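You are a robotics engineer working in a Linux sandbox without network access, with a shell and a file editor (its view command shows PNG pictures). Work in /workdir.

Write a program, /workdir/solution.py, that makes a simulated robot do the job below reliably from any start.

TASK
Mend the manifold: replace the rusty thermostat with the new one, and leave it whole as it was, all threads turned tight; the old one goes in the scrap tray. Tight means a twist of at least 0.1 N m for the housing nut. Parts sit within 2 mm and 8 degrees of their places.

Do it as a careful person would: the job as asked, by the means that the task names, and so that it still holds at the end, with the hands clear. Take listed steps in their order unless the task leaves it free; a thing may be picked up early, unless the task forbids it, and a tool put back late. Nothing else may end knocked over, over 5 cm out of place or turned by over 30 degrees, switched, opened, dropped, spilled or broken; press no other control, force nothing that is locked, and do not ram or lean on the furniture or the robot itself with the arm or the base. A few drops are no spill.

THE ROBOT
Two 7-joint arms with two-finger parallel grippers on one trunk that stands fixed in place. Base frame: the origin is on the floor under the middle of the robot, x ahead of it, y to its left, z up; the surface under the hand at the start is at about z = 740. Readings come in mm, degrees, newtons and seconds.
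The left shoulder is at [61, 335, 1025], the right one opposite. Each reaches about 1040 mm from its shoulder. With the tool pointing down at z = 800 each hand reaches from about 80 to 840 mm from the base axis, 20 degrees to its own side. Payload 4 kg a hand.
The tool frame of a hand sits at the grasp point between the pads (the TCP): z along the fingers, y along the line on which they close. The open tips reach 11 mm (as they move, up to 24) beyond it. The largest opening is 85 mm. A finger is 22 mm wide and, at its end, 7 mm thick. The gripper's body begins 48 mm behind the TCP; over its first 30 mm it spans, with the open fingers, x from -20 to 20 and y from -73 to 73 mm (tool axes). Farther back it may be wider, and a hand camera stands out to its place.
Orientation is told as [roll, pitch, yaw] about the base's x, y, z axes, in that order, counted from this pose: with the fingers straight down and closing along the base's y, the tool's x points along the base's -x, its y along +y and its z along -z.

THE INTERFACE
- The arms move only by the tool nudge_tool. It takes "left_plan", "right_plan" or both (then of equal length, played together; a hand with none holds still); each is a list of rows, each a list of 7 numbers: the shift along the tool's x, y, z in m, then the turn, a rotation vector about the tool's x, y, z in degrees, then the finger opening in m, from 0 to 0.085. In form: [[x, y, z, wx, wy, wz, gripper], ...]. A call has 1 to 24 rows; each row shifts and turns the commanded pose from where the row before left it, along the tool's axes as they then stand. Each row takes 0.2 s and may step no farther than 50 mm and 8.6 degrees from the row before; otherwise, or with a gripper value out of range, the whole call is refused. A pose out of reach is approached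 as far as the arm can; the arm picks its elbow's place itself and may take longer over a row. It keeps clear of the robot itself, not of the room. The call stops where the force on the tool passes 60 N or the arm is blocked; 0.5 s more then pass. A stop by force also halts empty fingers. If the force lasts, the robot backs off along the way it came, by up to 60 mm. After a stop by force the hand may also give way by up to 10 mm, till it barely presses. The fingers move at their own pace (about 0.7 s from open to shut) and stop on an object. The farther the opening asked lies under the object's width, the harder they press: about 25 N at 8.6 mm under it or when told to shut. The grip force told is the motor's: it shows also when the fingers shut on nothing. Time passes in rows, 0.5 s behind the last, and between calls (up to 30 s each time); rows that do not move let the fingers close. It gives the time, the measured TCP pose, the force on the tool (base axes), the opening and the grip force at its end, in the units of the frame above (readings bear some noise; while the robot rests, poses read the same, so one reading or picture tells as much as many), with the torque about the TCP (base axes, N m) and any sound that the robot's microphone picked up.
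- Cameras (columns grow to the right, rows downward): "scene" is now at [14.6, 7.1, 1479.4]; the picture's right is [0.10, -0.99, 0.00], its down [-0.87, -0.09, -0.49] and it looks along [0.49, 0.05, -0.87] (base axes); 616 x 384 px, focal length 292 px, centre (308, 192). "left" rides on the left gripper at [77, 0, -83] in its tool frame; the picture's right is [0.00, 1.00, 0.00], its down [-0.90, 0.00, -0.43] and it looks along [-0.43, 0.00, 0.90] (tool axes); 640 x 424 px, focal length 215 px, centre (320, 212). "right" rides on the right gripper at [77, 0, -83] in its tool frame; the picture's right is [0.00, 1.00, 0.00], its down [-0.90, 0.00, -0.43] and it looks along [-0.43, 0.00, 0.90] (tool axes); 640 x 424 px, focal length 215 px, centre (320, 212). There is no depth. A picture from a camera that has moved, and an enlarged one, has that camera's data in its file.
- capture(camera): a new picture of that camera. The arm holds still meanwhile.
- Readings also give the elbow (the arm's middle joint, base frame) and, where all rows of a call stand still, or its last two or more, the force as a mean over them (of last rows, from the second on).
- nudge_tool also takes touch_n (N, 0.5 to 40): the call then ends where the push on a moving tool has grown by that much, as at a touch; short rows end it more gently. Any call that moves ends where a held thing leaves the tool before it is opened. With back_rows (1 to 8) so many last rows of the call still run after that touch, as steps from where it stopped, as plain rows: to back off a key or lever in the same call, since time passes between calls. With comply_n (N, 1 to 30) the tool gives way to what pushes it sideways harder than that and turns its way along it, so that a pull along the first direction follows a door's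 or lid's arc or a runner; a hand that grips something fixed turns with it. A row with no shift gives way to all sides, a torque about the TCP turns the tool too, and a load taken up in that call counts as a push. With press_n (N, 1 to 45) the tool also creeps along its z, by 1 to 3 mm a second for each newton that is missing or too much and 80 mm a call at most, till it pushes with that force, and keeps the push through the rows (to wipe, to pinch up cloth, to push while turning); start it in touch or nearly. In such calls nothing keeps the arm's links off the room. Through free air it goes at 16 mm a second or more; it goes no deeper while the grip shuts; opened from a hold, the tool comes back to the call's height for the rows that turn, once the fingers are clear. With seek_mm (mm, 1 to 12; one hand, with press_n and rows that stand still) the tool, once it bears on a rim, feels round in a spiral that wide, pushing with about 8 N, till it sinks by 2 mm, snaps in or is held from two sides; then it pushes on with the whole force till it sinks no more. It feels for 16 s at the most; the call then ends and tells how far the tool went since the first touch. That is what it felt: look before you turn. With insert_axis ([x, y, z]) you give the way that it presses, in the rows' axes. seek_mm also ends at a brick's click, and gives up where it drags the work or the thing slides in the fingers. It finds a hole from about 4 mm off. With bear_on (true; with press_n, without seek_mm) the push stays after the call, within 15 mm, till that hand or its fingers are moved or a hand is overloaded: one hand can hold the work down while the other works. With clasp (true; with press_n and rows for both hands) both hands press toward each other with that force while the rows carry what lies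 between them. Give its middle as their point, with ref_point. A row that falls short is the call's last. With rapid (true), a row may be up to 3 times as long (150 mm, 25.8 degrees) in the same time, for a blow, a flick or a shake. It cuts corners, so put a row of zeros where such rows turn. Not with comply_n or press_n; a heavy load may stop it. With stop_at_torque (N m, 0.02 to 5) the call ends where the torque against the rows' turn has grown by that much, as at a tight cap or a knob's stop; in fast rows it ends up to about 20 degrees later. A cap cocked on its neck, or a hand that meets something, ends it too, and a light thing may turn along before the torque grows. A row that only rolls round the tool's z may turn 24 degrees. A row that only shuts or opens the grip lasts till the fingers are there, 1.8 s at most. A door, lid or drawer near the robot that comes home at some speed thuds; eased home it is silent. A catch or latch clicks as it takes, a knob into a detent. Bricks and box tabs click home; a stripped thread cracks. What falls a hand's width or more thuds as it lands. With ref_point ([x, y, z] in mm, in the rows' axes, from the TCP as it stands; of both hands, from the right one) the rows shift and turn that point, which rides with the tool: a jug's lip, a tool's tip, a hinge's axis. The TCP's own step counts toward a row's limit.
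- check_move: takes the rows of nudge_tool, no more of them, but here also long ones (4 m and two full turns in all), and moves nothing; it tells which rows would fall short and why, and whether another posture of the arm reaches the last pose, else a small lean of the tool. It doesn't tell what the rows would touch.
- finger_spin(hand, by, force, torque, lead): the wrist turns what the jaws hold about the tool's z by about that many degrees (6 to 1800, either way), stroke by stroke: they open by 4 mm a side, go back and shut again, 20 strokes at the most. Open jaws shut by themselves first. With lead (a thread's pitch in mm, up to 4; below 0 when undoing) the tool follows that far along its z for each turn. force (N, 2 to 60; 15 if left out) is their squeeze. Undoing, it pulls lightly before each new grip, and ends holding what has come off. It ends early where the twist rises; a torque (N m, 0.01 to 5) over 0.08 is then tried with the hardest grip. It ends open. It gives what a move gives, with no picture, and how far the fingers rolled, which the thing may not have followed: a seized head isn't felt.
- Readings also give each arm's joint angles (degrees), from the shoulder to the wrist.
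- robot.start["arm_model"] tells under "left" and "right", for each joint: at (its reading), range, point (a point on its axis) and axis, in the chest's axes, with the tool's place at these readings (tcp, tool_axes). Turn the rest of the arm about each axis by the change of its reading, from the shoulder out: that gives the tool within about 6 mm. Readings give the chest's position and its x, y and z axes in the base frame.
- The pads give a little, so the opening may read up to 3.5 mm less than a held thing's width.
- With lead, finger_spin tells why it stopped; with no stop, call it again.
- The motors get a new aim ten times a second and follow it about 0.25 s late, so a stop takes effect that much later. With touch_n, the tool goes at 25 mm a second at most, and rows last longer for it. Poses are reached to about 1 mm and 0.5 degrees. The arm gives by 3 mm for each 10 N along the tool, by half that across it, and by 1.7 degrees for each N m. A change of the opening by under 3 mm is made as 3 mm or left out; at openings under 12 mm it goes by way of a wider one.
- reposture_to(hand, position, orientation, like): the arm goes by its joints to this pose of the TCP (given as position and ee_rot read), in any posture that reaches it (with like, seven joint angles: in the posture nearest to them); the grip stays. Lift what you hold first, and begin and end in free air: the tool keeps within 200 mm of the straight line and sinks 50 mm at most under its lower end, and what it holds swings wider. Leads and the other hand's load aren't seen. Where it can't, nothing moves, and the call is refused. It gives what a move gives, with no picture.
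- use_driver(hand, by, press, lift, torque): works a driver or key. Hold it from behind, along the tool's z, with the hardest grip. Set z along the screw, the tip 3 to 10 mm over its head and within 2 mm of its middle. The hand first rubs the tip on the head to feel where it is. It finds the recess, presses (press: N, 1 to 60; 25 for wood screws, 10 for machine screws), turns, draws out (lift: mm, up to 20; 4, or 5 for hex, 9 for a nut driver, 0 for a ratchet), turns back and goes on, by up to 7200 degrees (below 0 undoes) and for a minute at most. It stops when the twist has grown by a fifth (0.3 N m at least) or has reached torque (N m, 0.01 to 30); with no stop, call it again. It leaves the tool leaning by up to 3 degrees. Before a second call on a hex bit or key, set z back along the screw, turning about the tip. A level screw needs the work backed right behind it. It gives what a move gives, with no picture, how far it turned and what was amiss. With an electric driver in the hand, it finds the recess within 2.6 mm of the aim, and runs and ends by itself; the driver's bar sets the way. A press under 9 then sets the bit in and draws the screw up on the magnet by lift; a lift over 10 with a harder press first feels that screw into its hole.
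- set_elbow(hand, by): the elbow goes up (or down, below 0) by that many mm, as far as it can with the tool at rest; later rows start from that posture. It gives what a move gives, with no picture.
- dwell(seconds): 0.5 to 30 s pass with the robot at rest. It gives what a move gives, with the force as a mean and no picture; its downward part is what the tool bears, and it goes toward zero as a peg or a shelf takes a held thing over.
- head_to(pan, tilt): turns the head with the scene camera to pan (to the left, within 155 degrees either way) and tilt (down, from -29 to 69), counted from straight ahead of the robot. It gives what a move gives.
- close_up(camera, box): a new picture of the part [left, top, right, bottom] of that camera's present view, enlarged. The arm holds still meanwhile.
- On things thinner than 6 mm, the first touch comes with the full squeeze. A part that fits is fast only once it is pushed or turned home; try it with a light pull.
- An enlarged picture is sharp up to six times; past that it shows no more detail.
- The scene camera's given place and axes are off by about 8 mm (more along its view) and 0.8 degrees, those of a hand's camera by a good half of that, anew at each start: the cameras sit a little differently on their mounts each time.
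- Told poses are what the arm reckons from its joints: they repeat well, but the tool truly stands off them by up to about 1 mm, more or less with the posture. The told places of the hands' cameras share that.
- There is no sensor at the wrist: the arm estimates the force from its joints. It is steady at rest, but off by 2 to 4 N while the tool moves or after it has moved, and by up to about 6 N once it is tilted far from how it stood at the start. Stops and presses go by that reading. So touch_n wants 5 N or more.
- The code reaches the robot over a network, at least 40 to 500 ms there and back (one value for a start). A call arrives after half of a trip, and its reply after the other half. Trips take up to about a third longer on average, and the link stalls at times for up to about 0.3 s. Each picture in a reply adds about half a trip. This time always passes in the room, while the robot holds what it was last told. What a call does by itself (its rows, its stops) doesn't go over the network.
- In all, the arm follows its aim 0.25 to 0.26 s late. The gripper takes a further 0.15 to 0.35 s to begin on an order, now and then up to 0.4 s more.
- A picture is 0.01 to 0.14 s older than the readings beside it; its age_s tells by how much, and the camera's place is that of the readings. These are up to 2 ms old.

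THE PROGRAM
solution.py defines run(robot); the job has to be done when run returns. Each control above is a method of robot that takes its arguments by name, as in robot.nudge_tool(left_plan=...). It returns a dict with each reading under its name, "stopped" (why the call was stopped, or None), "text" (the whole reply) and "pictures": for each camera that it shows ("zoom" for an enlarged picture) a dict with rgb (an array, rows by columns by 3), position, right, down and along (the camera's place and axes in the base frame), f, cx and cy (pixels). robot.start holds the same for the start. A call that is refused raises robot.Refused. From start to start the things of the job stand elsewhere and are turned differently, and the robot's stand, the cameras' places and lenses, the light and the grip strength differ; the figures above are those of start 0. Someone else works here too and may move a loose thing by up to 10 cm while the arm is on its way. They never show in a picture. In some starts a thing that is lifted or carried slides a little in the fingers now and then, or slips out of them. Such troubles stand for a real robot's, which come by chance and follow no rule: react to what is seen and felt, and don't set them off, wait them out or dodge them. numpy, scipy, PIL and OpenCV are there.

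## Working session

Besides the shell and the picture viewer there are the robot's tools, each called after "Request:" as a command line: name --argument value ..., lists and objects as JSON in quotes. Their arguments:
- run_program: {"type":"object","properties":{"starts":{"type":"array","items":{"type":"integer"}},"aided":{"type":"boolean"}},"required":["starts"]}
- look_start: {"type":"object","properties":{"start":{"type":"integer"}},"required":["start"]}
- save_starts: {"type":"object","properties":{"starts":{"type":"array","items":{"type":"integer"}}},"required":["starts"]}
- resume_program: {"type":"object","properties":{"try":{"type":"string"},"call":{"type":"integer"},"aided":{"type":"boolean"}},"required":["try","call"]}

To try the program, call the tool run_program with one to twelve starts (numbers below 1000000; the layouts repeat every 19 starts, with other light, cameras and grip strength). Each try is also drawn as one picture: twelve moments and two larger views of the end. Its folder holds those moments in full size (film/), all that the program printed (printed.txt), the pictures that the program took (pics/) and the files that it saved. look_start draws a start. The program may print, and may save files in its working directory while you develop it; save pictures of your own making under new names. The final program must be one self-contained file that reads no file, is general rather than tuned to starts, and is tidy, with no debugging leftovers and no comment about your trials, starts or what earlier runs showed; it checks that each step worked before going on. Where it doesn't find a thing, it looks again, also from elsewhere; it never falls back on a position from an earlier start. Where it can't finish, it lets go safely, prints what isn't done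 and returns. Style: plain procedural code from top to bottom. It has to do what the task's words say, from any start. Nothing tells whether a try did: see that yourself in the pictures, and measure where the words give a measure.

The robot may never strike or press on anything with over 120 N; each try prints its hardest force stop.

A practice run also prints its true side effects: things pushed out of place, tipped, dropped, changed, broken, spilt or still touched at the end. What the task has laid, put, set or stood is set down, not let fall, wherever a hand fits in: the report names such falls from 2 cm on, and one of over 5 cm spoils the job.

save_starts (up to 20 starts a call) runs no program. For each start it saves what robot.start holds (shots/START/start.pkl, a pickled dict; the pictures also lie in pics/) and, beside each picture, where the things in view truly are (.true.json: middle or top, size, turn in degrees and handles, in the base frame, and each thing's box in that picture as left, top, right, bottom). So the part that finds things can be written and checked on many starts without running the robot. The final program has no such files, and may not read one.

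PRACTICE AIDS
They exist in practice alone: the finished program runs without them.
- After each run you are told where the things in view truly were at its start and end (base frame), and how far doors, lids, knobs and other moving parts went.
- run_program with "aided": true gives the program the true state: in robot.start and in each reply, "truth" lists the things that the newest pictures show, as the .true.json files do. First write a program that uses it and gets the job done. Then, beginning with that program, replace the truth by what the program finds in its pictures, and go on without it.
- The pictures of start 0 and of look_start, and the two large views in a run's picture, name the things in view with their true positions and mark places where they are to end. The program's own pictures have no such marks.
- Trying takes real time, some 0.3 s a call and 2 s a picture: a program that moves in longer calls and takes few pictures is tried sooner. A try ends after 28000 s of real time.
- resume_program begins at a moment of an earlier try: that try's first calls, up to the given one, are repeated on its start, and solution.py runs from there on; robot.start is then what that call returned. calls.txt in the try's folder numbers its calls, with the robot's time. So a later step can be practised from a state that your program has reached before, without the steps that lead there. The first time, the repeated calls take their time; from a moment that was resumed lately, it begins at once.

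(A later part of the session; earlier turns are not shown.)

```bash
cd /workdir && cat src/b_motion.py && cat src/d_dev.py && cat e3.py && cat rep.py
```

```text
# ---------------------------------------------------------------- moving the arms

FINGERS_DOWN = np.diag([-1.0, 1.0, -1.0])
SIDE = {"left": 1, "right": -1}
OTHER = {"left": "right", "right": "left"}
REACH = 690  # from the shoulder, with the fingers down
CLEAR = TABLE + 185  # a hand and its load pass over everything on the table at this height
ELBOW_UP = [-18, 0, 0, 100, 0, 80, 0]
STATE = {}


class Trouble(Exception):
    """A step has not worked."""


class Missing(Trouble):
    """This hand cannot see or reach a part."""

    def __init__(self, part, why):
        super().__init__(f"the {part['name']} is {why}")
        self.part = part


def call(control, **arguments):
    try:
        reply = getattr(STATE["robot"], control)(**arguments)
    except STATE["robot"].Refused as refusal:
        raise Trouble(f"{control} was refused ({refusal})")
    STATE["reading"].update(reply)
    return reply


def tool_pose(hand):
    angles = STATE["reading"][hand + "_ee_rot"]
    rotation = Rotation.from_euler("xyz", angles, degrees=True).as_matrix() @ FINGERS_DOWN
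    return np.array(STATE["reading"][hand + "_position"], float), rotation


def width(hand):
    return STATE["reading"][hand + "_width"]


def downward(place, yaw):
    return np.array(place, float), spin(yaw) @ FINGERS_DOWN


def yaw_of(tool):
    return bearing(tool[1][:, 1]) - 90


def raised(pose, by):
    return pose[0] + UP * by, pose[1]


def rows_between(start, end, opening, step):
    """Rows of a straight move, rounded as the robot rounds them, and the pose that they lead to."""
    (place, rotation), twist = start, turn_vector(start[1].T @ end[1])
    length = np.linalg.norm(end[0] - place)
    count = max(1, math.ceil(np.linalg.norm(twist) / 22))
    only_roll = math.hypot(*twist[:2]) < 0.15 and length < 1.2 * count
    if not only_roll:
        count = max(1, math.ceil(np.linalg.norm(twist) / 8), math.ceil(length / step))
    rows = []
    for share in np.arange(1, count + 1) / count:
        shift = np.round((start[0] + (end[0] - start[0]) * share - place) @ rotation, 1)
        swing = np.round(turn_vector(rotation.T @ start[1] @ turn(twist * share)), 1) * (UP if only_roll else 1)
        rows.append([*(shift / 1000).tolist(), *swing.tolist(), opening / 1000])
        place, rotation = place + rotation @ shift, rotation @ turn(swing)
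    return rows, (place, rotation)


def move(hand, *stops, step=40.0, touch=None):
    """Go through the stops, each a pose or an opening of the jaws. Tells whether a touch ended the move."""
    start = aim = STATE["aim"][hand]
    rows = []
    for stop in stops:
        if np.isscalar(stop):
            STATE["jaws"][hand] = stop
            rows.append([0, 0, 0, 0, 0, 0, stop / 1000])
        else:
            more, aim = rows_between(aim, stop, STATE["jaws"][hand], step)
            rows += more
    for first in range(0, len(rows), 24):
        reply = call("nudge_tool", **{hand + "_plan": rows[first:first + 24]}, **({"touch_n": touch} if touch else {}))
        short = any("out of reach" in key for key in reply)
        if reply["stopped"] or short:
            break
    touched = "changed by as much as was asked" in (reply["stopped"] or "")
    if touched:
        way = unit(aim[0] - start[0])
        aim = start[0] + way * ((tool_pose(hand)[0] - start[0]) @ way), aim[1]
    elif reply["stopped"] or short:
        aim = tool_pose(hand)
    STATE["aim"][hand] = aim
    if reply.get("heard") or short or (reply["stopped"] and not touched): log(hand, "NOTE", reply.get("heard"), reply["stopped"], [v for k, v in reply.items() if "out of reach" in k])  #DEV
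    load = STATE["load"][hand]
    if load and width(hand) < load["width"] - 4:
        STATE["dropped"].add(load["part"]["name"])
        forget_load(hand)
        raise Trouble(f"the {load['part']['name']} slipped out of the fingers")
    if short or (reply["stopped"] and not touched):
        STATE["cramped"] = short
        raise Trouble(f"the {hand} arm did not get there ({reply['stopped'] or 'out of reach'})")
    return touched


def load_pose(hand):
    return compose(tool_pose(hand), STATE["load"][hand]["pose"])


def forget_load(hand):
    """Note where the hand's load has left it."""
    load = STATE["load"][hand]
    if load:
        part, place = load["part"], middle_of(load["part"], load_pose(hand))
        STATE["near"][part["name"]] = place if place[2] < TABLE + 110 else at_height(place, TABLE + part["size"])
    STATE["load"][hand] = None


def shoulder(hand):
    return np.array(STATE["robot"].start["arm_model"][hand]["point"][1])[:2]


def wrist_for(hand, tool):
    """The last joint's likely angle at this pose, and the turn about the vertical that keeps it farthest from its ends."""
    now = STATE["aim"][hand]
    swing = wrap(bearing(tool[0][:2] - shoulder(hand)) - bearing(now[0][:2] - shoulder(hand)))
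    unturned = STATE["reading"][hand + "_joint angles"][6] + SIDE[hand] * swing
    angle = wrap(unturned - SIDE[hand] * (yaw_of(tool) - yaw_of(now)))
    return angle, SIDE[hand] * (unturned - angle)


def strain(hand, tool):
    """How ill a tool pose suits the wrist and the arm's length."""
    angle, by = wrist_for(hand, tool)
    stretch = apart(tool[0] - 300 * tool[1][:, 2], shoulder(hand))
    return max(abs(angle), 70) + 0.1 * abs(by) + 3 * max(stretch - REACH, 250 - stretch, 0)


def easy_yaw(hand, place):
    """The yaw that puts the wrist in the middle of its range over this place."""
    return SIDE[hand] * wrist_for(hand, downward(place, 0))[0]


def fly(hand, tool, opening=None):
    """Up, over and down to a pose in free air."""
    now = STATE["aim"][hand]
    by = wrist_for(hand, tool)[1]
    if apart(now[0], tool[0]) < 10 and abs(by) < 20:
        stops = [tool]
    else:
        up, over = (at_height(place, max(place[2], CLEAR)) for place in (now[0], tool[0]))
        stops = [(up, now[1])] if up[2] > now[0][2] else []
        stops += [downward(up + (over - up) * share, yaw_of(now) + by * share) for share in (0.5, 1)] + [tool]
    move(hand, *stops, *([] if opening in (None, STATE["jaws"][hand]) else [opening]))
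    place, rotation = tool_pose(hand)
    if np.linalg.norm(place - tool[0]) > 1.2: log(hand, "drift", place - tool[0], turn_vector(rotation @ tool[1].T))  #DEV
    if np.linalg.norm(place - tool[0]) > 2 or np.linalg.norm(turn_vector(rotation.T @ tool[1])) > 1:
        log(hand, "resync", place - tool[0], turn_vector(rotation @ tool[1].T))  #DEV
        STATE["aim"][hand] = place, rotation


def home_of(hand):
    return np.array([380.0, 440 * SIDE[hand], TABLE + 330])


def unwind(hand):
    """Go home by the joints, into a posture with the elbow up and every joint far from its ends."""
    yaw = wrap(bearing(home_of(hand)[:2] - shoulder(hand)) + 180)
    call("reposture_to", hand=hand, position=home_of(hand).tolist(), orientation=[0, 0, yaw], like=ELBOW_UP)
    STATE["aim"][hand] = tool_pose(hand)
    log(hand, "repostured", tool_pose(hand)[0], STATE["reading"]["stopped"])  #DEV


def go_home(hand):
    """Take the hand out of the way, to its own side."""
    fly(hand, downward(home_of(hand), easy_yaw(hand, home_of(hand))))
    if abs(STATE["reading"][hand + "_joint angles"][2]) > 40:
        unwind(hand)


# ---------------------------------------------------------------- looking with the hands

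def wide_view(hand):
    return hand_view(hand, call("capture", camera=hand)["pictures"][hand])


def hand_view(hand, picture):
    view = view_of(picture, STATE["error"][hand])
    return dict(view, fingers=view["centre"][1] + 0.08 * view["f"])


def close_up(hand, place, radius):
    """An enlarged picture round a place, taken once the arm has settled."""
    call("dwell", seconds=0.5)
    (tool, rotation), lens = tool_pose(hand), STATE["lens"][hand]
    view = dict(lens, at=tool + rotation @ lens["at"], axes=rotation @ lens["axes"])
    size = np.array(lens["rgb"].shape[1::-1])
    half = size * min(0.5, radius * view["f"] / max((place - view["at"]) @ view["axes"][:, 2], 1) / size[1])
    middle = np.clip(project(view, place), half, size - half)
    box = [round(float(x)) for x in (*(middle - half), *(middle + half))]
    return call("close_up", camera=hand, box=box)["pictures"]["zoom"]


def look(hand, place, radius):
    return view_of(close_up(hand, place, radius), STATE["error"][hand])


def hover(hand, place, yaw=None, height=CLEAR, back=0.0):
    """Bring the hand over a place, as near as it reaches; with back, the camera rather than the fingers."""
    yaw = easy_yaw(hand, place) if yaw is None else yaw
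    tool, rotation = downward(at_height(place, height), yaw)
    arm = (tool - rotation[:, 0] * back)[:2] - shoulder(hand)
    farthest = REACH - 0.6 * max(height - CLEAR, 0)
    fly(hand, (at_height(shoulder(hand) + unit(arm) * np.clip(np.linalg.norm(arm), 270, farthest), height), rotation))


def off_leaflet():
    """For each cell of the grid, the distance to the upright leaflet, which no hand may come near."""
    return distance_to(mean_within(share_of(STATE["table"], is_white, TABLE), 20) > 0.8)


def likely_places(hand, colour, z, radius, near, sift=None):
    """Places to look for a thing: where it should be, then patches of its colour seen from there and from elsewhere.

    With sift, which picks from the patches by their shape, they may also lie on the manifold or in the tray.
    """
    if near is not None:
        yield near
    room = off_leaflet()
    grounds = (is_wood, is_dark_green, is_red) if sift else (is_wood,)
    for lookout in ([] if near is None else [near]) + [(x, y * SIDE[hand]) for y in (150, 380, -80) for x in (360, 500)]:
        yaw = easy_yaw(hand, lookout)
        for by in (0, -75, 75):
            hover(hand, lookout, yaw + by, TABLE + 320)
            places = [place for place in patches([wide_view(hand)], colour, z, radius, 4, grounds) if apart(place, shoulder(hand)) < REACH + 70]
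            places = sift(places) if sift else places
            log(hand, "lookout", lookout, by, places)  #DEV
            yield from (place for place in places if read_off(room, place[None, None, :2]) > 20)


np.set_printoptions(precision=2, suppress=True, linewidth=250)
LOG = open("log.txt", "w")
def log(hand, *what, fit=None, part=None):
    r = STATE["reading"]; extra = ""
    if fit:
        p, R = fit[1]
        extra = "score %.2f at %s tilt %.1f yaw %.1f" % (fit[0], p, tilt_of(R[:, 2]), bearing(R[:, 0]))
        kind = part and ("nut" if "nut" in part["name"] else part["name"])
        name = part and {"nut": "housing nut", "housing": "thermostat housing", "new thermostat": "thermostat"}.get(kind, kind)
        ts = [t for t in r.get("truth", []) if t["name"] == name and "centre" in t]
        if ts:
            c = p + R[:, 2] * {"nut": 5.5, "housing": 33}.get(kind, -4)
            t = min(ts, key=lambda t: np.linalg.norm(t["centre"] - c))
            extra += " | off %s tilt %s dyaw %.0f" % (c - t["centre"], t["tilt"], wrap(bearing(R[:, 0]) - t["yaw"] - (30 if kind == "nut" else 0), part["symmetry"]))
    print("%6.1f %s" % (r["clock"], hand[0]), *[np.round(w, 2) if isinstance(w, (float, np.floating)) else w for w in what], extra, "| w", r[hand + "_width"], "g", r[hand + "_grip_force"], "J", [round(j) for j in r[hand + "_joint angles"]], flush=True, file=LOG)


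def rejoin(robot, errors):
    robot.start["pictures"] = {c: robot.capture(camera=c)["pictures"][c] for c in ("scene", "left", "right")}
    robot.start.update({k: v for k, v in robot.dwell(seconds=0.5).items() if k != "pictures"})
    begin(robot)
    for hand, e in errors.items():
        STATE["error"][hand] = np.array(e)


SALT = 1
CHANCE = {"first nut": 0.4, "second nut": 0.4, "housing": 0.6, "rusty thermostat": 0.8, "new thermostat": 0.55}
MOST = 2
_call, _drops = call, {}
def call(control, **arguments):
    hand = next((h for h in SIDE if h + "_plan" in arguments), None)
    load = hand and STATE["load"][hand]
    if load and "touch_n" not in arguments:
        rows, name = arguments[hand + "_plan"], load["part"]["name"]
        rng = _drops.setdefault("rng", np.random.default_rng(SALT + int(abs(STATE["seat"][0][0] * 100))))
        if sum(np.linalg.norm(r[:3]) for r in rows) > 0.11 and _drops.get(name, 0) < MOST and rng.random() < CHANCE[name]:
            _drops[name] = _drops.get(name, 0) + 1
            k = int(rng.integers(0, len(rows)))
            rows = rows[:k] + [[*r[:6], min(0.085, (width(hand) + 12) / 1000)] for r in rows[k:k + 3]]
            _call(control, **{hand + "_plan": rows})
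            reply = _call(control, **{hand + "_plan": [[0, 0, 0, 0, 0, 0, 0]]})
            log(hand, "DROP", name, k, (tool_pose(hand)[0] - STATE["seat"][0]) @ STATE["seat"][1])
            return dict(reply, stopped="dropped for the test")
    return _call(control, **arguments)


_likely = likely_places
def likely_places(*a, **k):
    t0 = STATE["reading"]["clock"]
    for p in _likely(*a, **k):
        if STATE["reading"]["clock"] - t0 > 200: raise SystemExit("search too long")
        yield p
    _drops["exhausted"] = _drops.get("exhausted", 0) + 1
    if _drops["exhausted"] > 1: raise SystemExit("search exhausted")

_print = print
def print(*a, **k):
    if "file" in k or a[0] != "Trouble:": _print(*a, **k)
import sys,glob,re
run=sys.argv[1]; keys=sys.argv[2] if len(sys.argv)>2 else 'DROP|TROUBLE|NOTE'
for d in sorted(glob.glob(f'runs/{run}_start*'),key=lambda d:int(d.split('start')[1])):
    if len(sys.argv)>3 and d.split('start')[1] not in sys.argv[3:]: continue
    print('==',d)
    for l in open(d+'/log.txt'):
        if re.search(keys,l) and 'dropped for the test' not in l: print(l.split('| w')[0].rstrip()[:170])
```

```bash
cd /workdir && sed -n 1,380p src/c_job.py
```

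```text
# ---------------------------------------------------------------- finding the things

SEAT_Z = TABLE + 72
LUG = 10.0  # a tight nut's height over the seat
THREAD = 7.5  # how far it rises before it comes off
PITCH = 1.25
STUB = np.array([45.0, 55.0, -44.0])  # the manifold's brass hose stub, from the seat

# size: radius of its patch of colour; frame: radius of a close-up; fit: least score of a true fit; middle and grip:
# heights of its middle and of the TCP over its origin; across: the tool's yaw on it; widths: what the jaws may read on it.
# flank tells how it is taken when it lies: at z along its axis, with the tips at least so far over the ground; and how
# far it is turned in one go, for which share of that the hand leans as it takes it.
# handles are where else it can be pinched: (z along its axis, its axes along which the jaws may shut, thickness).
NUT = {"shape": NUT_SHAPE, "colour": is_brass, "size": 8, "frame": 22, "fit": 0.58, "middle": 5.5, "grip": 28.0,
       "across": 0, "symmetry": 60, "opening": 24, "widths": (11.5, 15.3), "handles": [(6, (1, 1, 1), 13.5)],
       "flank": {"lying": 98, "z": 14, "over": 2.5, "turn": 60, "share": 0, "opening": 26, "widths": (11.5, 18)}}
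NUTS = {STUDS[0]: dict(NUT, name="first nut", stud=STUDS[0]), STUDS[1]: dict(NUT, name="second nut", stud=STUDS[1])}
HOUSING = {"name": "housing", "shape": HOUSING_SHAPE, "colour": is_steel, "size": 35, "frame": 62, "fit": 0.45, "middle": 30, "grip": 61.0,
           "across": 90, "symmetry": 180, "opening": 55, "widths": (30, 36), "handles": [(50, (1, 1, 0), 33)],
           "flank": {"lying": 106, "z": 52, "over": 6, "turn": 60, "share": 0, "opening": 50, "widths": (30, 37)}}
NEW = {"name": "new thermostat", "shape": THERMOSTAT_SHAPE, "colour": is_steel, "size": 22, "frame": 40, "fit": 0.45, "middle": 0, "grip": 32.5,
       "across": 0, "symmetry": 180, "opening": 28, "widths": (9, 14), "handles": [(16, (0, 1, 0), 12), (-15, (1, 1, 0), 26), (1, (1, 1, 0), 54)],
       "flank": {"lying": 59, "z": 1.2, "over": 10, "turn": 80, "share": 0.35, "opening": 68, "widths": (50, 56)}}
RUSTY = dict(NEW, name="rusty thermostat", colour=is_brown)
PARTS = [*NUTS.values(), HOUSING, NEW, RUSTY]


def middle_of(part, pose):
    return pose[0] + pose[1][:, 2] * part["middle"]


def stands(pose):
    return tilt_of(pose[1][:, 2]) < 25


def resting_height(part, rotation):
    """How far the part's lowest point lies under its origin."""
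    radius, bottom, top, x = part["shape"]["solids"].T
    up = rotation[2]
    solids = x * up[0] + np.minimum(bottom * up[2], top * up[2]) - radius * math.hypot(up[0], up[1])
    return -min(solids.min(), (part["shape"]["round"][:, :3] @ up).min())


def steady(part, views, fit):
    """A fit that is nearly upright is made again as an upright one."""
    if tilt_of(fit[1][1][:, 2]) > 3:
        return fit
    return refine(part["shape"], views, (fit[1][0], upright(fit[1][1])), 0.5, [0, 0, 1])


def stud_at(x):
    return STATE["seat"][0] + STATE["seat"][1][:, 0] * x


def recognise(part, views, middles, reach):
    """The part's best fit near a row of places: (score, pose), with no score if it is the other thermostat."""
    fits = [search(part["shape"], views, middles, reach, lean=2, middle=part["middle"])]
    if fits[0][0] < part["fit"] + 0.18:
        fits.append(search(part["shape"], views, middles, reach, EVERY_WAY, 5, part["middle"]))
    score, pose = steady(part, views, best_first(fits)[0])
    log(STATE["working"], "recognise", len(views), part["name"], fits[0][0], fit=(score, pose), part=part)  #DEV
    other = part["shape"] is THERMOSTAT_SHAPE and looks_rusty(views[-1], pose[0]) != (part is RUSTY)
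    return 0 if other else score, pose


def glimpse(hand, part, place):
    """The part's best fit in a picture of this place, at any height: (score, its middle, the view)."""
    view, reach = look(hand, place, part["frame"] + 20), 8 + part["size"] / 2
    if "stud" in part:
        seat, box = STATE["seat"], np.array(list(itertools.product((-1, 1), repeat=3)))
        other_brass = [STUB + box * [10, 18, 10], [-part["stud"], 0, LUG + 9.5] + box * 9.5]
        patch = brass_near(view, place, [seat[0] + corners @ seat[1].T for corners in other_brass])
        if patch is None:
            return 0, place, view
        (place, view), reach = patch, 5
    score, pose = recognise(part, [view], along_sight(view, place, np.linspace(TABLE + 5, SEAT_Z + 45, 20)), reach)
    return score, middle_of(part, pose), view


def locate(hand, part):
    """A loose part's pose, however it lies. It has to look right from two sides."""
    def sift(places):
        return [middle for score, middle, _ in best_first(glimpse(hand, part, place) for place in places) if score > part["fit"]]

    for place in likely_places(hand, part["colour"], TABLE + part["size"], part["size"], STATE["near"].get(part["name"]), sift):
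        yaw, first = easy_yaw(hand, place), None
        for by in (0, 70, -70):
            hover(hand, place, yaw + by)
            score, middle, view = glimpse(hand, part, place)
            if first:
                middles = along_sight(first, place, place[2] + np.linspace(-20, 20, 17))
                both, pose = recognise(part, [first, view], middles, 2 + part["size"] / 4)
                if both > part["fit"]:
                    STATE["near"][part["name"]] = middle_of(part, pose)
                    return pose
            if score > part["fit"]:
                first, place = view, middle
            elif by and not first:
                break
    raise Missing(part, "nowhere to be seen")


def find_seat(hand):
    """The pose of the thermostat's seat on the manifold, with or without the housing on it."""
    for place in likely_places(hand, is_dark_green, TABLE + 25, 70, STATE["seat"][0]):
        place = at_height(place, SEAT_Z)
        hover(hand, place, back=60)
        views = [look(hand, place + UP * 15, 85)]
        for reach in (5, 45):
            score, pose = best_first(search(model, views, [place], reach) for model in (SEAT_SHAPE, HOUSING_SHAPE))[0]
            log(hand, "seat", fit=(score, pose))  #DEV
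            if score > 0.5:
                STATE["seat"] = twin_nearest(pose, STATE["seat"][1], 180)
                return STATE["seat"]
    raise Trouble("the manifold is nowhere to be seen")


def find_tray(hand):
    """The middle of the scrap tray's floor. Notes how its rim lies."""
    for place in likely_places(hand, is_red, TABLE + 10, 55, STATE["near"].get("tray")):
        hover(hand, place, height=CLEAR + 80, back=60)
        view = wide_view(hand)
        for tray in patches([view], is_red, TABLE + 28, 55, 1):
            red = (mean_within(share_of([view], is_red, TABLE + 28), 6) > 0.5) & (np.linalg.norm(GRID - tray[:2], axis=2) < 110)
            middle, sides, angle = cv2.minAreaRect(GRID[red].astype("f4"))
            log(hand, "tray", np.array(middle), np.array(sides), angle + 90 * (sides[0] < sides[1]), [(t["centre"], t["yaw"]) for t in STATE["reading"].get("truth", []) if t["name"] == "scrap tray" and "centre" in t])  #DEV
            if apart(middle, place) < 30:
                STATE["tray"] = at_height(middle, TABLE), spin(angle + 90 * (sides[0] < sides[1]))
                STATE["near"]["tray"] = at_height(middle, TABLE + 4)
                return STATE["near"]["tray"]
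    raise Trouble("the scrap tray is nowhere to be seen")


def free_spot(hand, near, room, sideways=0.0, but=None):
    """A bare place on the table close to near, with this much room round it and that far to both sides of the arm."""
    wood = share_of(STATE["table"], is_wood, TABLE)
    things = [(STATE["near"][part["name"]], 1.6 * part["size"] + 10) for part in PARTS if part is not but and part["name"] in STATE["near"]]
    clearances = [np.linalg.norm(GRID - place[:2], axis=2) - radius for place, radius in things + STATE["taken"] + [(STATE["seat"][0], 95)]]
    clearance = np.min(clearances + [distance_to(mean_within(wood, 5) < 0.45), off_leaflet() - 60], 0)
    arm = GRID - shoulder(hand)
    least = np.min([read_off(clearance, GRID + way * unit(arm)[..., ::-1] * [-1, 1]) for way in (-sideways, 0, sideways)], 0)
    off_edge = distance_to(mean_within(wood, 80) < 0.1) - 55
    awkward = np.abs(np.linalg.norm(arm, axis=2) - 450) - 140
    cost = np.linalg.norm(GRID - near[:2], axis=2) - 2 * np.minimum(least, room + 25) - 2 * np.minimum(off_edge, 120)
    cost += 30 * (np.maximum(room - least, 0) + np.maximum(awkward, 0)) + sideways / 15 * np.maximum(-SIDE[hand] * GRID[..., 1], 0)
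    log(hand, "spot", GRID.reshape(-1, 2)[cost.argmin()], least.ravel()[cost.argmin()], room, off_edge.ravel()[cost.argmin()])  #DEV
    return at_height(GRID.reshape(-1, 2)[cost.argmin()], TABLE)


# ---------------------------------------------------------------- picking and placing

# Rounded blocks: (x, y, half length, half width, radius, height).
MANIFOLD_BLOCKS = ([(0, 0, 900, 900, 0, -72), (0, 0, 100, 55, 0, -60), (0, 0, 72, 40, 0, -31), (*STUB[:2], 8, 15, 0, -35), (0, 0, 0, 0, 36, 0)]
                   + [(x, y, 0, 0, 8, -54) for x in (-90, 90) for y in (-41, 41)]
                   + [(x, 0, 0, 0, radius, height) for x in STUDS for radius, height in ((13, 0), (5, 20))])
HOUSING_BLOCKS = [(0, 0, 0, 0, 35, 10), (0, 0, 28, 0, 22, 10), (0, 0, 47, 0, 13, 10), (0, 0, 0, 0, 29, 28), (0, 0, 0, 0, 18, 66)]
TRAY_BLOCKS = [(x, 0, 2, 60, 0, 28) for x in (-73, 73)] + [(0, y, 75, 2, 0, 28) for y in (-58, 58)]


def tips_beyond(opening):
    return 24.2 - 13.2 * (opening / 85) ** 3


def headroom(part, grip):
    """By how much the fingers, body and camera stay over the table, manifold, housing and tray in this grip."""
    half, tips = grip["opening"] / 2, tips_beyond(grip["opening"])
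    fingers = [(x, half + y, z) for x in (-11, -5.5, 0, 5.5, 11) for y, z in ((0, tips), (7, tips), (14, -5), (22, -15), (30, -25))]
    body = [(x, y, -48) for x in (-20, 0, 20) for y in range(0, 76, 5)] + [(x, y, -65) for x in range(-40, 101, 10) for y in (0, 12, 25)]
    points = np.array(fingers + body)
    points = grip["tool"][0] + np.vstack([points, points * [1, -1, 1]]) @ grip["tool"][1].T
    things = [(STATE["seat"], MANIFOLD_BLOCKS)] + ([(STATE["tray"], TRAY_BLOCKS)] if "tray" in STATE else [])
    if part is not HOUSING:
        things.append(((STATE["near"].get(HOUSING["name"], STATE["seat"][0] + UP * 30) - UP * 30, STATE["seat"][1]), HOUSING_BLOCKS))
    room = 100.0
    for (origin, axes), blocks in things:
        local, blocks = ((points - origin) @ axes)[:, None], np.array(blocks)
        over = np.linalg.norm(np.maximum(np.abs(local[..., :2] - blocks[:, :2]) - blocks[:, 2:4], 0), axis=2) < blocks[:, 4] + 1.5
        room = (local[..., 2] - blocks[:, 5])[over].min(initial=room)
    return room


def cornered(part, grips):
    return STATE["misses"] > 1 or max(headroom(part, grip) for grip in grips) < 0


def on_top(part, pose):
    """Grips on a standing part from above."""
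    place = pose[0] + pose[1][:, 2] * part["grip"]
    return [dict(part, tool=(place, twin @ spin(part["across"]) @ FINGERS_DOWN)) for twin in twins(pose[1], part["symmetry"])]


def on_flank(part, pose, lean=0.0, yaws=(180,)):
    """Grips on a lying part across its level diameter; at yaw 180 the camera is on the side of the part's top."""
    flank = part["flank"]
    tips = pose[0] + pose[1][:, 2] * flank["z"]
    tips[2] = max(tips[2] - 13, pose[0][2] - resting_height(part, pose[1]) + flank["over"])
    rotations = [spin(heading(pose[1])) @ turn([0, lean, 0]) @ spin(yaw) @ FINGERS_DOWN for yaw in yaws]
    return [dict(flank, tool=(tips - rotation[:, 2] * tips_beyond(flank["widths"][1]), rotation)) for rotation in rotations]


def pinches(part, pose):
    """Grips on any handle of a part however it lies, upright or leaning, with the middle or an edge of the pads."""
    points = pose[0] + part["shape"]["edges"][:, :3] @ pose[1].T
    ground, grips = pose[0][2] - resting_height(part, pose[1]), []
    for z, ways, thickness in part["handles"]:
        closings = unit(spin(np.arange(0.0, 360, 15))[:, :, 0] @ pose[1] * ways) @ pose[1].T
        for closing, lean, off in itertools.product(np.unique(closings.round(4), axis=0), range(-30, 31, 15), (-6, 0, 6)):
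            rotation = spin(bearing(closing) - 90) @ turn([90 - tilt_of(closing), 0, 0]) @ turn([0, lean, 0]) @ FINGERS_DOWN
            tips = pose[0] + pose[1][:, 2] * z + rotation[:, 0] * off
            lowest = tips[2] - np.abs(rotation[2, :2]) @ [11, thickness / 2 + 10]
            depth, slant = min(7, (lowest - ground - 2.5) / -rotation[2, 2]), tilt_of(-rotation[:, 2])
            tips = tips + rotation[:, 2] * depth
            local = (points - tips) @ rotation
            span = 2 * np.abs(local[(np.abs(local[:, 0]) < 12.5) & (local[:, 2] < 1.5), 1]).max(initial=thickness / 2)
            if slant < 42 and depth > 0.5 and span < thickness + 8:
                grips.append({"tool": (tips - rotation[:, 2] * tips_beyond(thickness), rotation), "opening": span + 4 + thickness / 8,
                              "widths": (thickness - 5.5, thickness + 5.5), "cost": 2 * slant + 5 * abs(off) - 5 * depth + thickness})
    return grips


def onto_flange(tool):
    """Stops that shut the jaws on a standing nut as low as can be, with their tips resting on its flange."""
    return [14.5, raised(tool, -2.8), 0]


def hold(hand, part, pose):
    STATE["load"][hand] = {"part": part, "pose": compose(inverse(tool_pose(hand)), pose), "width": width(hand),
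                           "at rest": upright(pose[1]) if stands(pose) else pose[1]}
    STATE["dropped"].discard(part["name"])


def let_go(hand, opening, back=35):
    forget_load(hand)
    place, rotation = STATE["aim"][hand]
    move(hand, opening, (place - rotation[:, 2] * back, rotation), step=12)


def grasp(hand, part, pose, grips):
    """Take a part in the easiest of these grips that has room, after a last look from close by. After a miss, vary the choice."""
    if apart(pose[0], shoulder(hand)) > max(REACH, apart(pose[0], shoulder(OTHER[hand]))):
        raise Missing(part, f"out of the {hand} hand's reach")
    grips = [dict(grip, room=min(headroom(part, grip), 1)) for grip in grips]
    grip = min(grips, default=None, key=lambda grip: strain(hand, grip["tool"]) + grip.get("cost", 0) - 100 * grip["room"]
               + 100 * STATE["misses"] * RANDOM.random())
    if grip is None or grip["room"] < -15:
        raise Trouble(f"there is no room for the hand at the {part['name']}")
    (place, rotation), opening = grip["tool"], grip["opening"]
    log(hand, "grip", len(grips), "room", float(grip["room"]), "cost", grip.get("cost"), "slant", tilt_of(-rotation[:, 2]), grip["widths"], "open", opening)  #DEV
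    fly(hand, (place - rotation[:, 2] * 45, rotation), opening)
    views = [look(hand, middle_of(part, pose), part["frame"])]
    score, seen = steady(part, views, best_first(refine(part["shape"], views, pose, shift, 2) for shift in (0.5, 1, 2.5))[0])
    log(hand, "last look", fit=(score, seen), part=part)  #DEV
    STATE["misses"] += 1
    if score < part["fit"] - 0.1:
        raise Trouble(f"the {part['name']} is no longer where it was")
    place, rotation = place + seen[0] - pose[0], spin(turn_vector(seen[1] @ pose[1].T)[2]) @ rotation
    move(hand, (place - rotation[:, 2] * 30, rotation))
    blocked = move(hand, (place, rotation), step=5, touch=10)
    if not blocked:
        move(hand, *(onto_flange((place, rotation)) if "stud" in grip and tilt_of(seen[1][:, 2]) < 5 else [0]))
    log(hand, "grasp", blocked, tool_pose(hand)[0] - place)  #DEV
    if blocked or not grip["widths"][0] < width(hand) < grip["widths"][1]:
        let_go(hand, opening, 45)
        raise Trouble(f"the jaws missed the {part['name']}")
    STATE["misses"] = 0
    hold(hand, part, seen)
    move(hand, raised(STATE["aim"][hand], 36), step=6)


def check_load(hand):
    """See how the part sits in the fingers now. Gives the view."""
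    load = STATE["load"][hand]
    part, expected = load["part"], load_pose(hand)
    view = look(hand, middle_of(part, expected) - UP * 10, part["frame"] + 5)
    sight = unit(expected[0] - view["at"])
    fits = [refine(part["shape"], [view], raised(expected, -sunk), 1.2, 2.5, 3 * sight) for sunk in (0, 0, 2, 4, 6, 9)]
    score, (place, rotation) = steady(part, [view], best_first(fits)[0])
    # One picture tells little of the distance, and a load slides down rather than sideways.
    farther = (place - expected[0])[:2] @ sight[:2] / (sight[:2] @ sight[:2] + 0.01)
    place = place - sight * np.clip(farther / 2, -0.8, 0.8)
    log(hand, "load", (place - expected[0]) @ tool_pose(hand)[1], farther, turn_vector(rotation @ expected[1].T) @ tool_pose(hand)[1], fit=(score, (place, rotation)), part=part)  #DEV
    if score > 0.35:
        load["pose"] = compose(inverse(tool_pose(hand)), (place, rotation))
    return view


def tool_for(hand, pose):
    """The tool pose that puts the hand's load into this pose."""
    return compose(pose, inverse(STATE["load"][hand]["pose"]))


def bring_over(hand, place, rotations, height):
    """Carry the load over a place, in the easiest of these rotations. Gives its goal and a view of it."""
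    goal = min(((place, rotation) for rotation in rotations), key=lambda pose: strain(hand, tool_for(hand, pose)))
    fly(hand, raised(tool_for(hand, goal), height))
    return goal, check_load(hand)


def lower(hand, goal, entry=0.0):
    """Lower the load to its goal till it touches, straight over the last stretch (entry). Tells how far over it it is."""
    tool = tool_for(hand, goal)
    move(hand, raised(tool, entry + 13))
    if not move(hand, raised(tool, entry + 3), step=3, touch=6):
        lag = (STATE["aim"][hand][0] - tool_pose(hand)[0]) * [1, 1, 0]
        move(hand, raised((tool[0] + lag, tool[1]), entry + 1.5))
        move(hand, raised(STATE["aim"][hand], -entry - 8), step=1.5, touch=6)
    log(hand, "lowered", tool_pose(hand)[0] - tool[0])  #DEV
    return tool_pose(hand)[0][2] - tool[0][2]


def lift_off(hand, why):
    move(hand, raised(STATE["aim"][hand], 25), step=6)
    raise Trouble(why)


def set_down(hand, spot, rotations):
    """Put the load on the table or in the tray and let go."""
    part = STATE["load"][hand]["part"]
    goal, _ = bring_over(hand, spot + UP * resting_height(part, rotations[0]), rotations, 22)
    if lower(hand, goal) > 4:
        STATE["taken"].append((spot, 30))
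        lift_off(hand, f"something is in the way of the {part['name']}")
    let_go(hand, width(hand) + 15)


def park(hand, near=None):
    """Set the load on a free spot near the manifold; a nut on its own side, so that it never passes over the opening."""
    part = STATE["load"][hand]["part"]
    near = stud_at(2.5 * part.get("stud", 0)) if near is None else near
    set_down(hand, free_spot(hand, near, 25 + 1.25 * part["size"], but=part), [STATE["load"][hand]["at rest"]])


def turn_up(hand, part, pose):
    """One step toward standing a lying part up, on a free spot where the hand can lean across its arm, away from the manifold.

    Where the hand has no room, or has to lean to take the part too, it first only lays it ready there.
    """
    flank, tilt, way = part["flank"], tilt_of(pose[1][:, 2]), heading(pose[1])
    spot = free_spot(hand, pose[0], 55, 90, part)
    arm = bearing(spot[:2] - shoulder(hand))
    across = arm + math.copysign(90, wrap(bearing(STATE["seat"][0] - spot) - arm))
    by = min(tilt, flank["turn"])
    grips = on_flank(part, pose, flank["share"] * by)
    ready = not flank["share"] or (apart(pose[0], spot) < 60 and abs(wrap(way - across)) < 30)
    if not ready or cornered(part, grips):
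        by = tilt - flank["lying"] if tilt < 100 else 0
        grips = on_flank(part, pose, 0, (0, 180))
    grasp(hand, part, pose, grips)
    set_down(hand, spot, [spin(across) @ turn([0, -by, 0]) @ spin(-way) @ pose[1]])


def fetch(hand, part, pose):
    """Take a loose part by its top, after getting it out of a corner and standing it up if need be."""
    for _ in range(6):
        if apart(pose[0], STATE["near"].get("tray", pose[0])) < 130:
            find_tray(hand)
        pose = twin_nearest(pose, STATE["seat"][1], part["symmetry"])
        grips = on_top(part, pose) if stands(pose) else on_flank(part, pose, 0, (0, 180))
        if cornered(part, grips):
            grasp(hand, part, pose, pinches(part, pose))
            park(hand)
        elif stands(pose):
            return grasp(hand, part, pose, grips)
        else:
            turn_up(hand, part, pose)
        pose = locate(hand, part)
    raise Trouble(f"the {part['name']} will not stand up")


# ---------------------------------------------------------------- the nuts

def rise_of(nut):
    return nut[0][2] - SEAT_Z - LUG


def nut_on_stud(hand, seat, x):
    """The pose of the nut on this stud, or None."""
    place, views = stud_at(x) + UP * (LUG + 6), []
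```

```bash
cd /workdir && sed -n 380,730p src/c_job.py
```

```text
    place, views = stud_at(x) + UP * (LUG + 6), []
    yaw = easy_yaw(hand, place)
    outward = bearing(place - seat[0]) + 180
    for by in sorted((-90, -45, 0, 45, 90), key=lambda by: abs(wrap(outward + by - yaw)))[:2]:
        hover(hand, place, outward + by)
        views.append(look(hand, place, 28))
    score, pose = search(NUT_SHAPE, views, place + np.outer(np.linspace(-8, 8, 11), UP), 2)
    log(hand, "nut on stud", fit=(score, pose), part=NUTS[x])  #DEV
    return pose if score > 0.55 else None


def stroke_middle(hand, seat, place):
    """The yaw round which the jaws can turn a nut by 30 degrees either way without meeting the housing."""
    return min(bearing(seat[1][:, 0]) + np.array([0, 180]), key=lambda yaw: strain(hand, downward(place, yaw)))


def grip_nut(hand, nut, middle, way):
    """Shut the jaws on the flats of a nut on its stud, with room for a stroke this way (1 undoes). Gives their place and yaw."""
    yaw = middle + way * (wrap(way * (bearing(nut[1][:, 0]) - middle) + 6, 60) - 6)
    tool = downward(nut[0] + UP * (NUT["grip"] - min(rise_of(nut), 0)), yaw)
    fly(hand, raised(tool, 58), 20)
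    if move(hand, tool, step=5, touch=10):
        raise Trouble("the jaws met something over the nut")
    move(hand, 0)
    check_nut_grip(hand)
    return tool[0], yaw


def check_nut_grip(hand):
    if not NUT["widths"][0] < width(hand) < NUT["widths"][1]:
        raise Trouble("the jaws lost the nut's flats")


def yields(hand, yaw):
    """Pull lightly on the nut while turning it to this yaw. Tells whether it is free of its stud."""
    before = tool_pose(hand)[0][2]
    move(hand, downward(at_height(STATE["aim"][hand][0], before + 3.6), yaw))
    log(hand, "pull", tool_pose(hand)[0][2] - before)  #DEV
    return tool_pose(hand)[0][2] - before > 1.7


def unscrew(hand, seat, part, nut):
    """Turn a nut off its stud and keep it in the jaws."""
    middle = stroke_middle(hand, seat, nut[0])
    place, _ = grip_nut(hand, nut, middle, 1)
    for rise in np.arange(min(max(rise_of(nut), 0), THREAD), THREAD + 2.5, PITCH / 6):
        stroke = [downward(place, middle + 30)]
        if rise > THREAD - 1.5:
            if yields(hand, middle + 30):
                hold(hand, part, (tool_pose(hand)[0] - UP * (NUT["grip"] - 1.8), spin(middle + 30)))
                return move(hand, raised(STATE["aim"][hand], 15), step=4)
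            stroke = []
        place = place + UP * PITCH / 6
        back = downward(place, middle - 30)
        move(hand, *stroke, 20, back, *(onto_flange(back) if rise > THREAD - 1.5 else [0]))
        log(hand, "regrip", tool_pose(hand)[0][2] - place[2]) if rise > THREAD - 1.5 else 0  #DEV
        check_nut_grip(hand)
    raise Trouble(f"the {part['name']} does not come off")


def start_nut(hand, seat, x):
    """Set the held nut on its stud and turn it till a pull shows that its thread has caught."""
    stud = stud_at(x)
    middle = stroke_middle(hand, seat, stud)
    rotation = upright(spin(middle + 30) @ FINGERS_DOWN @ STATE["load"][hand]["pose"][1])
    for doubt in (0, 0, -1.5, 1.5, -3):
        goal, view = bring_over(hand, stud + UP * (LUG + THREAD), [rotation], 24)
        score, (tip, _) = best_first(refine(STUD_SHAPE, [view], (stud, seat[1]), [shift, shift, 0], 0) for shift in (0.5, 2))[0]
        log(hand, "stud", score, tip - stud)  #DEV
        if score < 0.3:
            break
        place = at_height(tip, goal[0][2]) + unit(view["at"] - tip) * [doubt, doubt, 0] * 2
        lower(hand, (place, rotation), 2)
        nut = load_pose(hand)[0]
        move(hand, compose((nut, spin(-60)), compose((-nut, np.eye(3)), STATE["aim"][hand])), step=1)
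        seated, before = STATE["aim"][hand], tool_pose(hand)[0][2]
        move(hand, raised(seated, 4.5))
        log(hand, "tug", tool_pose(hand)[0][2] - before)  #DEV
        if tool_pose(hand)[0][2] - before < 1.2:
            move(hand, seated)
            return let_go(hand, 20, 58)
        move(hand, raised(seated, 25), step=6)
    raise Trouble("the nut has not caught its thread")


def run_down(hand, seat, nut):
    """Screw a nut down, stroke by stroke, till it begins to lever the shut jaws apart."""
    middle = stroke_middle(hand, seat, nut[0])
    place, yaw = grip_nut(hand, nut, middle, -1)
    flats = min(width(hand), 13.0)
    while place[2] > SEAT_Z + LUG + NUT["grip"] - 1.2 and width(hand) < flats + 0.8:
        new_grip = []
        if yaw < middle - 28:
            yaw = middle + 30
            new_grip = [20, downward(place, yaw), 0]
        by = min(30, yaw - middle + 30)
        yaw, place = yaw - by, place - UP * PITCH * by / 360
        move(hand, *new_grip, downward(place, yaw))
        check_nut_grip(hand)
    log(hand, "down", place[2] - NUT["grip"])  #DEV
    let_go(hand, 19, 58)


def is_tight(hand, seat, nut):
    """Twist a nut till it levers the jaws apart, which takes their squeeze times the length of a flat. Tells whether it bore that."""
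    middle = stroke_middle(hand, seat, nut[0])
    place, yaw = grip_nut(hand, nut, middle, -1)
    flats, twist = min(width(hand), 13.0), 0.0
    trace = [(0, width(hand), STATE["reading"][hand + "_moment"][2])]  #DEV
    for by in range(4, 32, 4):
        move(hand, downward(place, yaw - by))
        trace.append((by, width(hand), STATE["reading"][hand + "_moment"][2]))  #DEV
        if width(hand) > flats + 1.0:
            twist = STATE["reading"][hand + "_grip_force"] * 0.0075
            break
    move(hand, 19)  #DEV
    log(hand, "twist", twist, trace, STATE["reading"][hand + "_moment"][2])  #DEV
    let_go(hand, 19, 58)
    return twist > 0.1


# ---------------------------------------------------------------- the steps
# Each step looks at how things stand, takes the work further, and tells whether it has found it done.

def calibrate(hand):
    """Learn how this hand's camera sits on it, from the housing on the manifold."""
    for place in likely_places(hand, is_dark_green, TABLE + 25, 70, STATE["near"].get("manifold")):
        yaw, place = easy_yaw(hand, place), at_height(place, SEAT_Z)
        hover(hand, place, yaw, CLEAR + 60)
        pictures = [close_up(hand, place + UP * 30, 100)]
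        view = view_of(pictures[0])
        score, pose = search(HOUSING_SHAPE, [view], along_sight(view, place, SEAT_Z + np.array([-8, 0, 8])), 50, lean=1)
        log(hand, "first", fit=(score, pose))  #DEV
        if score < HOUSING["fit"]:
            continue
        place = STATE["near"]["manifold"] = at_height(pose[0], SEAT_Z)
        for by, shift in ((-80, 0), (0, spin(yaw)[:, 1] * 45), (80, 0)):
            hover(hand, place + shift, yaw + by)
            pictures.append(close_up(hand, place + UP * 30, 70))
            STATE["table"].append(wide_view(hand))
        error, pose = mount_error(pictures, np.zeros(6), (place, upright(pose[1])))
        scores = [match(HOUSING_SHAPE, [view_of(picture, error)], pose[0][None], pose[1][None], 0.3)[0] for picture in pictures]
        log(hand, "calibrated", error, np.array(scores), fit=(min(scores), pose), part=HOUSING)  #DEV
        brass = mean_within(share_of(STATE["table"], is_brass, SEAT_Z + STUB[2]), 8)
        rotations = twins(pose[1], 180)
        stubs = read_off(brass, (pose[0] + rotations @ STUB)[None, :, :2])
        log(hand, "stub", stubs, bearing(rotations[stubs.argmax()][:, 0]))  #DEV
        STATE["error"][hand], STATE["seat"] = error, (pose[0], rotations[stubs.argmax()])
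        return min(scores) > HOUSING["fit"]
    raise Trouble("the manifold is nowhere to be seen")


def set_aside(hand, part):
    if not STATE["load"][hand]:
        pose = locate(hand, part)
        in_tray = "tray" in STATE["near"] and apart(pose[0], STATE["near"]["tray"]) < 68
        if tilt_of(pose[1][:, 2]) < 10 and pose[0][2] < TABLE + 6 and not in_tray:
            return True
        fetch(hand, part, pose)
    park(hand)
    return False


def bring_closer(hand, part):
    """Put a part where both hands reach it."""
    if not STATE["load"][hand]:
        pose = locate(hand, part)
        grasp(hand, part, pose, pinches(part, pose))
    park(hand, np.array([350.0, 0.0]))
    return True


def take_off_nut(hand, x):
    part = NUTS[x]
    if not STATE["load"][hand] and apart(STATE["near"].get(part["name"], stud_at(x)), stud_at(x)) < 20:
        seat = find_seat(hand)
        nut = nut_on_stud(hand, seat, x)
        if nut is not None:
            unscrew(hand, seat, part, nut)
        elif part["name"] not in STATE["near"]:
            raise Trouble(f"the {part['name']} is not to be seen on its stud")
    return set_aside(hand, part)


def take_off_housing(hand):
    if not STATE["load"][hand] and HOUSING["name"] not in STATE["near"]:
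        fetch(hand, HOUSING, find_seat(hand))
    return set_aside(hand, HOUSING)


def scrap_rusty(hand):
    if RUSTY["name"] not in STATE["near"]:
        STATE["near"][RUSTY["name"]] = find_seat(hand)[0]
    tray = find_tray(hand)
    if not STATE["load"][hand]:
        pose = locate(hand, RUSTY)
        if apart(pose[0], tray) < 45 and pose[0][2] < TABLE + 38 and RUSTY["name"] not in STATE["dropped"]:
            return True
        grips = on_top(RUSTY, pose)
        grasp(hand, RUSTY, pose, grips if stands(pose) and not cornered(RUSTY, grips) else pinches(RUSTY, pose))
    set_down(hand, tray, spin(np.arange(0.0, 360, 30)) @ STATE["load"][hand]["at rest"])
    return False


def put_on_seat(hand, part, depth, entry):
    """Fit the new thermostat into its recess, or the housing over its studs."""
    if not STATE["load"][hand]:
        pose, seat = locate(hand, part), STATE["seat"]
        askew = abs(wrap(bearing(pose[1][:, 0]) - bearing(seat[1][:, 0]), 180))
        log(hand, "sits", pose[0] - seat[0] + UP * depth, askew)  #DEV
        home = apart(pose[0], seat[0]) < 2 and pose[0][2] < SEAT_Z - depth + 1.5 and tilt_of(pose[1][:, 2]) < 2 and askew < 4
        if home and part["name"] not in STATE["dropped"]:
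            return True
        fetch(hand, part, pose)
    seat = find_seat(hand)
    goal, _ = bring_over(hand, seat[0] - UP * depth, [seat[1]] if part is HOUSING else twins(seat[1], 180), entry + 22)
    if abs(lower(hand, goal, entry)) > 2:
        lift_off(hand, f"the {part['name']} has not gone home")
    let_go(hand, part["opening"])
    return False


def put_on_nut(hand, x):
    if not STATE["load"][hand]:
        seat = find_seat(hand)
        nut = nut_on_stud(hand, seat, x)
        if nut is not None:
            if rise_of(nut) < 1.2:
                return True
            run_down(hand, seat, nut)
            return False
        fetch(hand, NUTS[x], locate(hand, NUTS[x]))
    else:
        find_seat(hand)
    start_nut(hand, STATE["seat"], x)
    return False


def tighten_nut(hand, x):
    seat = find_seat(hand)
    nut = nut_on_stud(hand, seat, x)
    if nut is None:
        raise Trouble(f"the {NUTS[x]['name']} is not on its stud")
    return is_tight(hand, seat, nut) and rise_of(nut) < 1.2


STEPS = [
    ("get the left hand's bearings", "left", calibrate, ()),
    ("get the right hand's bearings", "right", calibrate, ()),
    ("take off the first nut", "right", take_off_nut, (STUDS[0],)),
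    ("take off the second nut", "right", take_off_nut, (STUDS[1],)),
    ("take off the housing", "right", take_off_housing, ()),
    ("put the rusty thermostat in the scrap tray", "right", scrap_rusty, ()),
    ("fit the new thermostat", "left", put_on_seat, (NEW, 3, 3)),
    ("put the housing back", "right", put_on_seat, (HOUSING, 0, 20)),
    ("put the first nut back", "right", put_on_nut, (STUDS[0],)),
    ("put the second nut back", "right", put_on_nut, (STUDS[1],)),
    ("tighten the first nut", "right", tighten_nut, (STUDS[0],)),
    ("tighten the second nut", "right", tighten_nut, (STUDS[1],)),
    ("see that the rusty thermostat is still in the tray", "right", scrap_rusty, ()),
]


# ---------------------------------------------------------------- the job

def begin(robot):
    """Take stock of the arms and of what the first pictures show."""
    STATE.update(robot=robot, reading=dict(robot.start), aim={}, jaws={}, load={}, error={}, lens={}, near={},
                 dropped=set(), misses=0)
    pictures = robot.start["pictures"]
    views = STATE["table"] = [view_of(pictures["scene"])]
    for hand in SIDE:
        place, rotation = STATE["aim"][hand] = tool_pose(hand)
        STATE["jaws"][hand], STATE["load"][hand], STATE["error"][hand] = 85, None, np.zeros(6)
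        view = hand_view(hand, pictures[hand])
        STATE["lens"][hand] = dict(view, at=(view["at"] - place) @ rotation, axes=rotation.T @ view["axes"])
        views.append(view)
    for name, colour, height, radius in (("manifold", is_dark_green, 25, 70), ("tray", is_red, 10, 55), (NEW["name"], is_steel, 30, 22)):
        STATE["near"].update({name: place for place in patches(views, colour, TABLE + height, radius, 1)})
    spare = STATE["near"].get(NEW["name"])
    cups = [] if spare is None else [cup for cup in patches(views, is_brown, TABLE + 35, 14) if apart(cup, spare) < 130]
    STATE["taken"] = [(cup, 80) for cup in cups]


def back_off(hand):
    """After trouble: free the fingers of whatever they don't carry and rise; an arm at the end of its reach starts afresh."""
    if not STATE["load"][hand] and STATE["jaws"][hand] == 0:
        move(hand, min(width(hand) + 7, 85))
    cramped, (place, rotation) = STATE.pop("cramped", False), STATE["aim"][hand]
    try:
        move(hand, (at_height(place, max(place[2], TABLE + 360 if cramped else CLEAR)), rotation), step=15)
    except Trouble:
        cramped = STATE.pop("cramped", False)
    if cramped:
        STATE["misses"] += 1
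        unwind(hand)


def work(hand, step, arguments):
    """Repeat a step till it finds its work done. What this hand cannot see or reach, the other brings closer."""
    patience, trouble = 14, None
    while patience > -8:
        try:
            if trouble:
                back_off(hand)
            if patience <= 0 or (isinstance(trouble, Missing) and step is bring_closer):
                break
            if isinstance(trouble, Missing):
                work(OTHER[hand], bring_closer, (trouble.part,))
            if hand != STATE.get("working"):
                for each in SIDE:
                    go_home(each)
                STATE["working"] = hand
            if step(hand, *arguments):
                return True
            trouble = None
        except Trouble as caught:
            print("Trouble:", caught)
            log(hand, "TROUBLE", str(caught))  #DEV
            trouble = caught
        patience -= 5 if isinstance(trouble, Missing) else 1
    return False


def withdraw(hand):
    """Set down what the hand still holds and take it out of the way."""
    if STATE["load"][hand]:
        park(hand)
    go_home(hand)
    return True


def run(robot):
    begin(robot)
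    for number, (what, hand, step, arguments) in enumerate(STEPS):
        log(hand, "STEP", what)  #DEV
        if not work(hand, step, arguments):
            print("Not done:", "; ".join(left[0] for left in STEPS[number:]))
            break
    else:
        print("Done: the new thermostat is in, both nuts are tight and the rusty one is in the scrap tray.")
    for hand in ("right", "left"):
        work(hand, withdraw, ())
```

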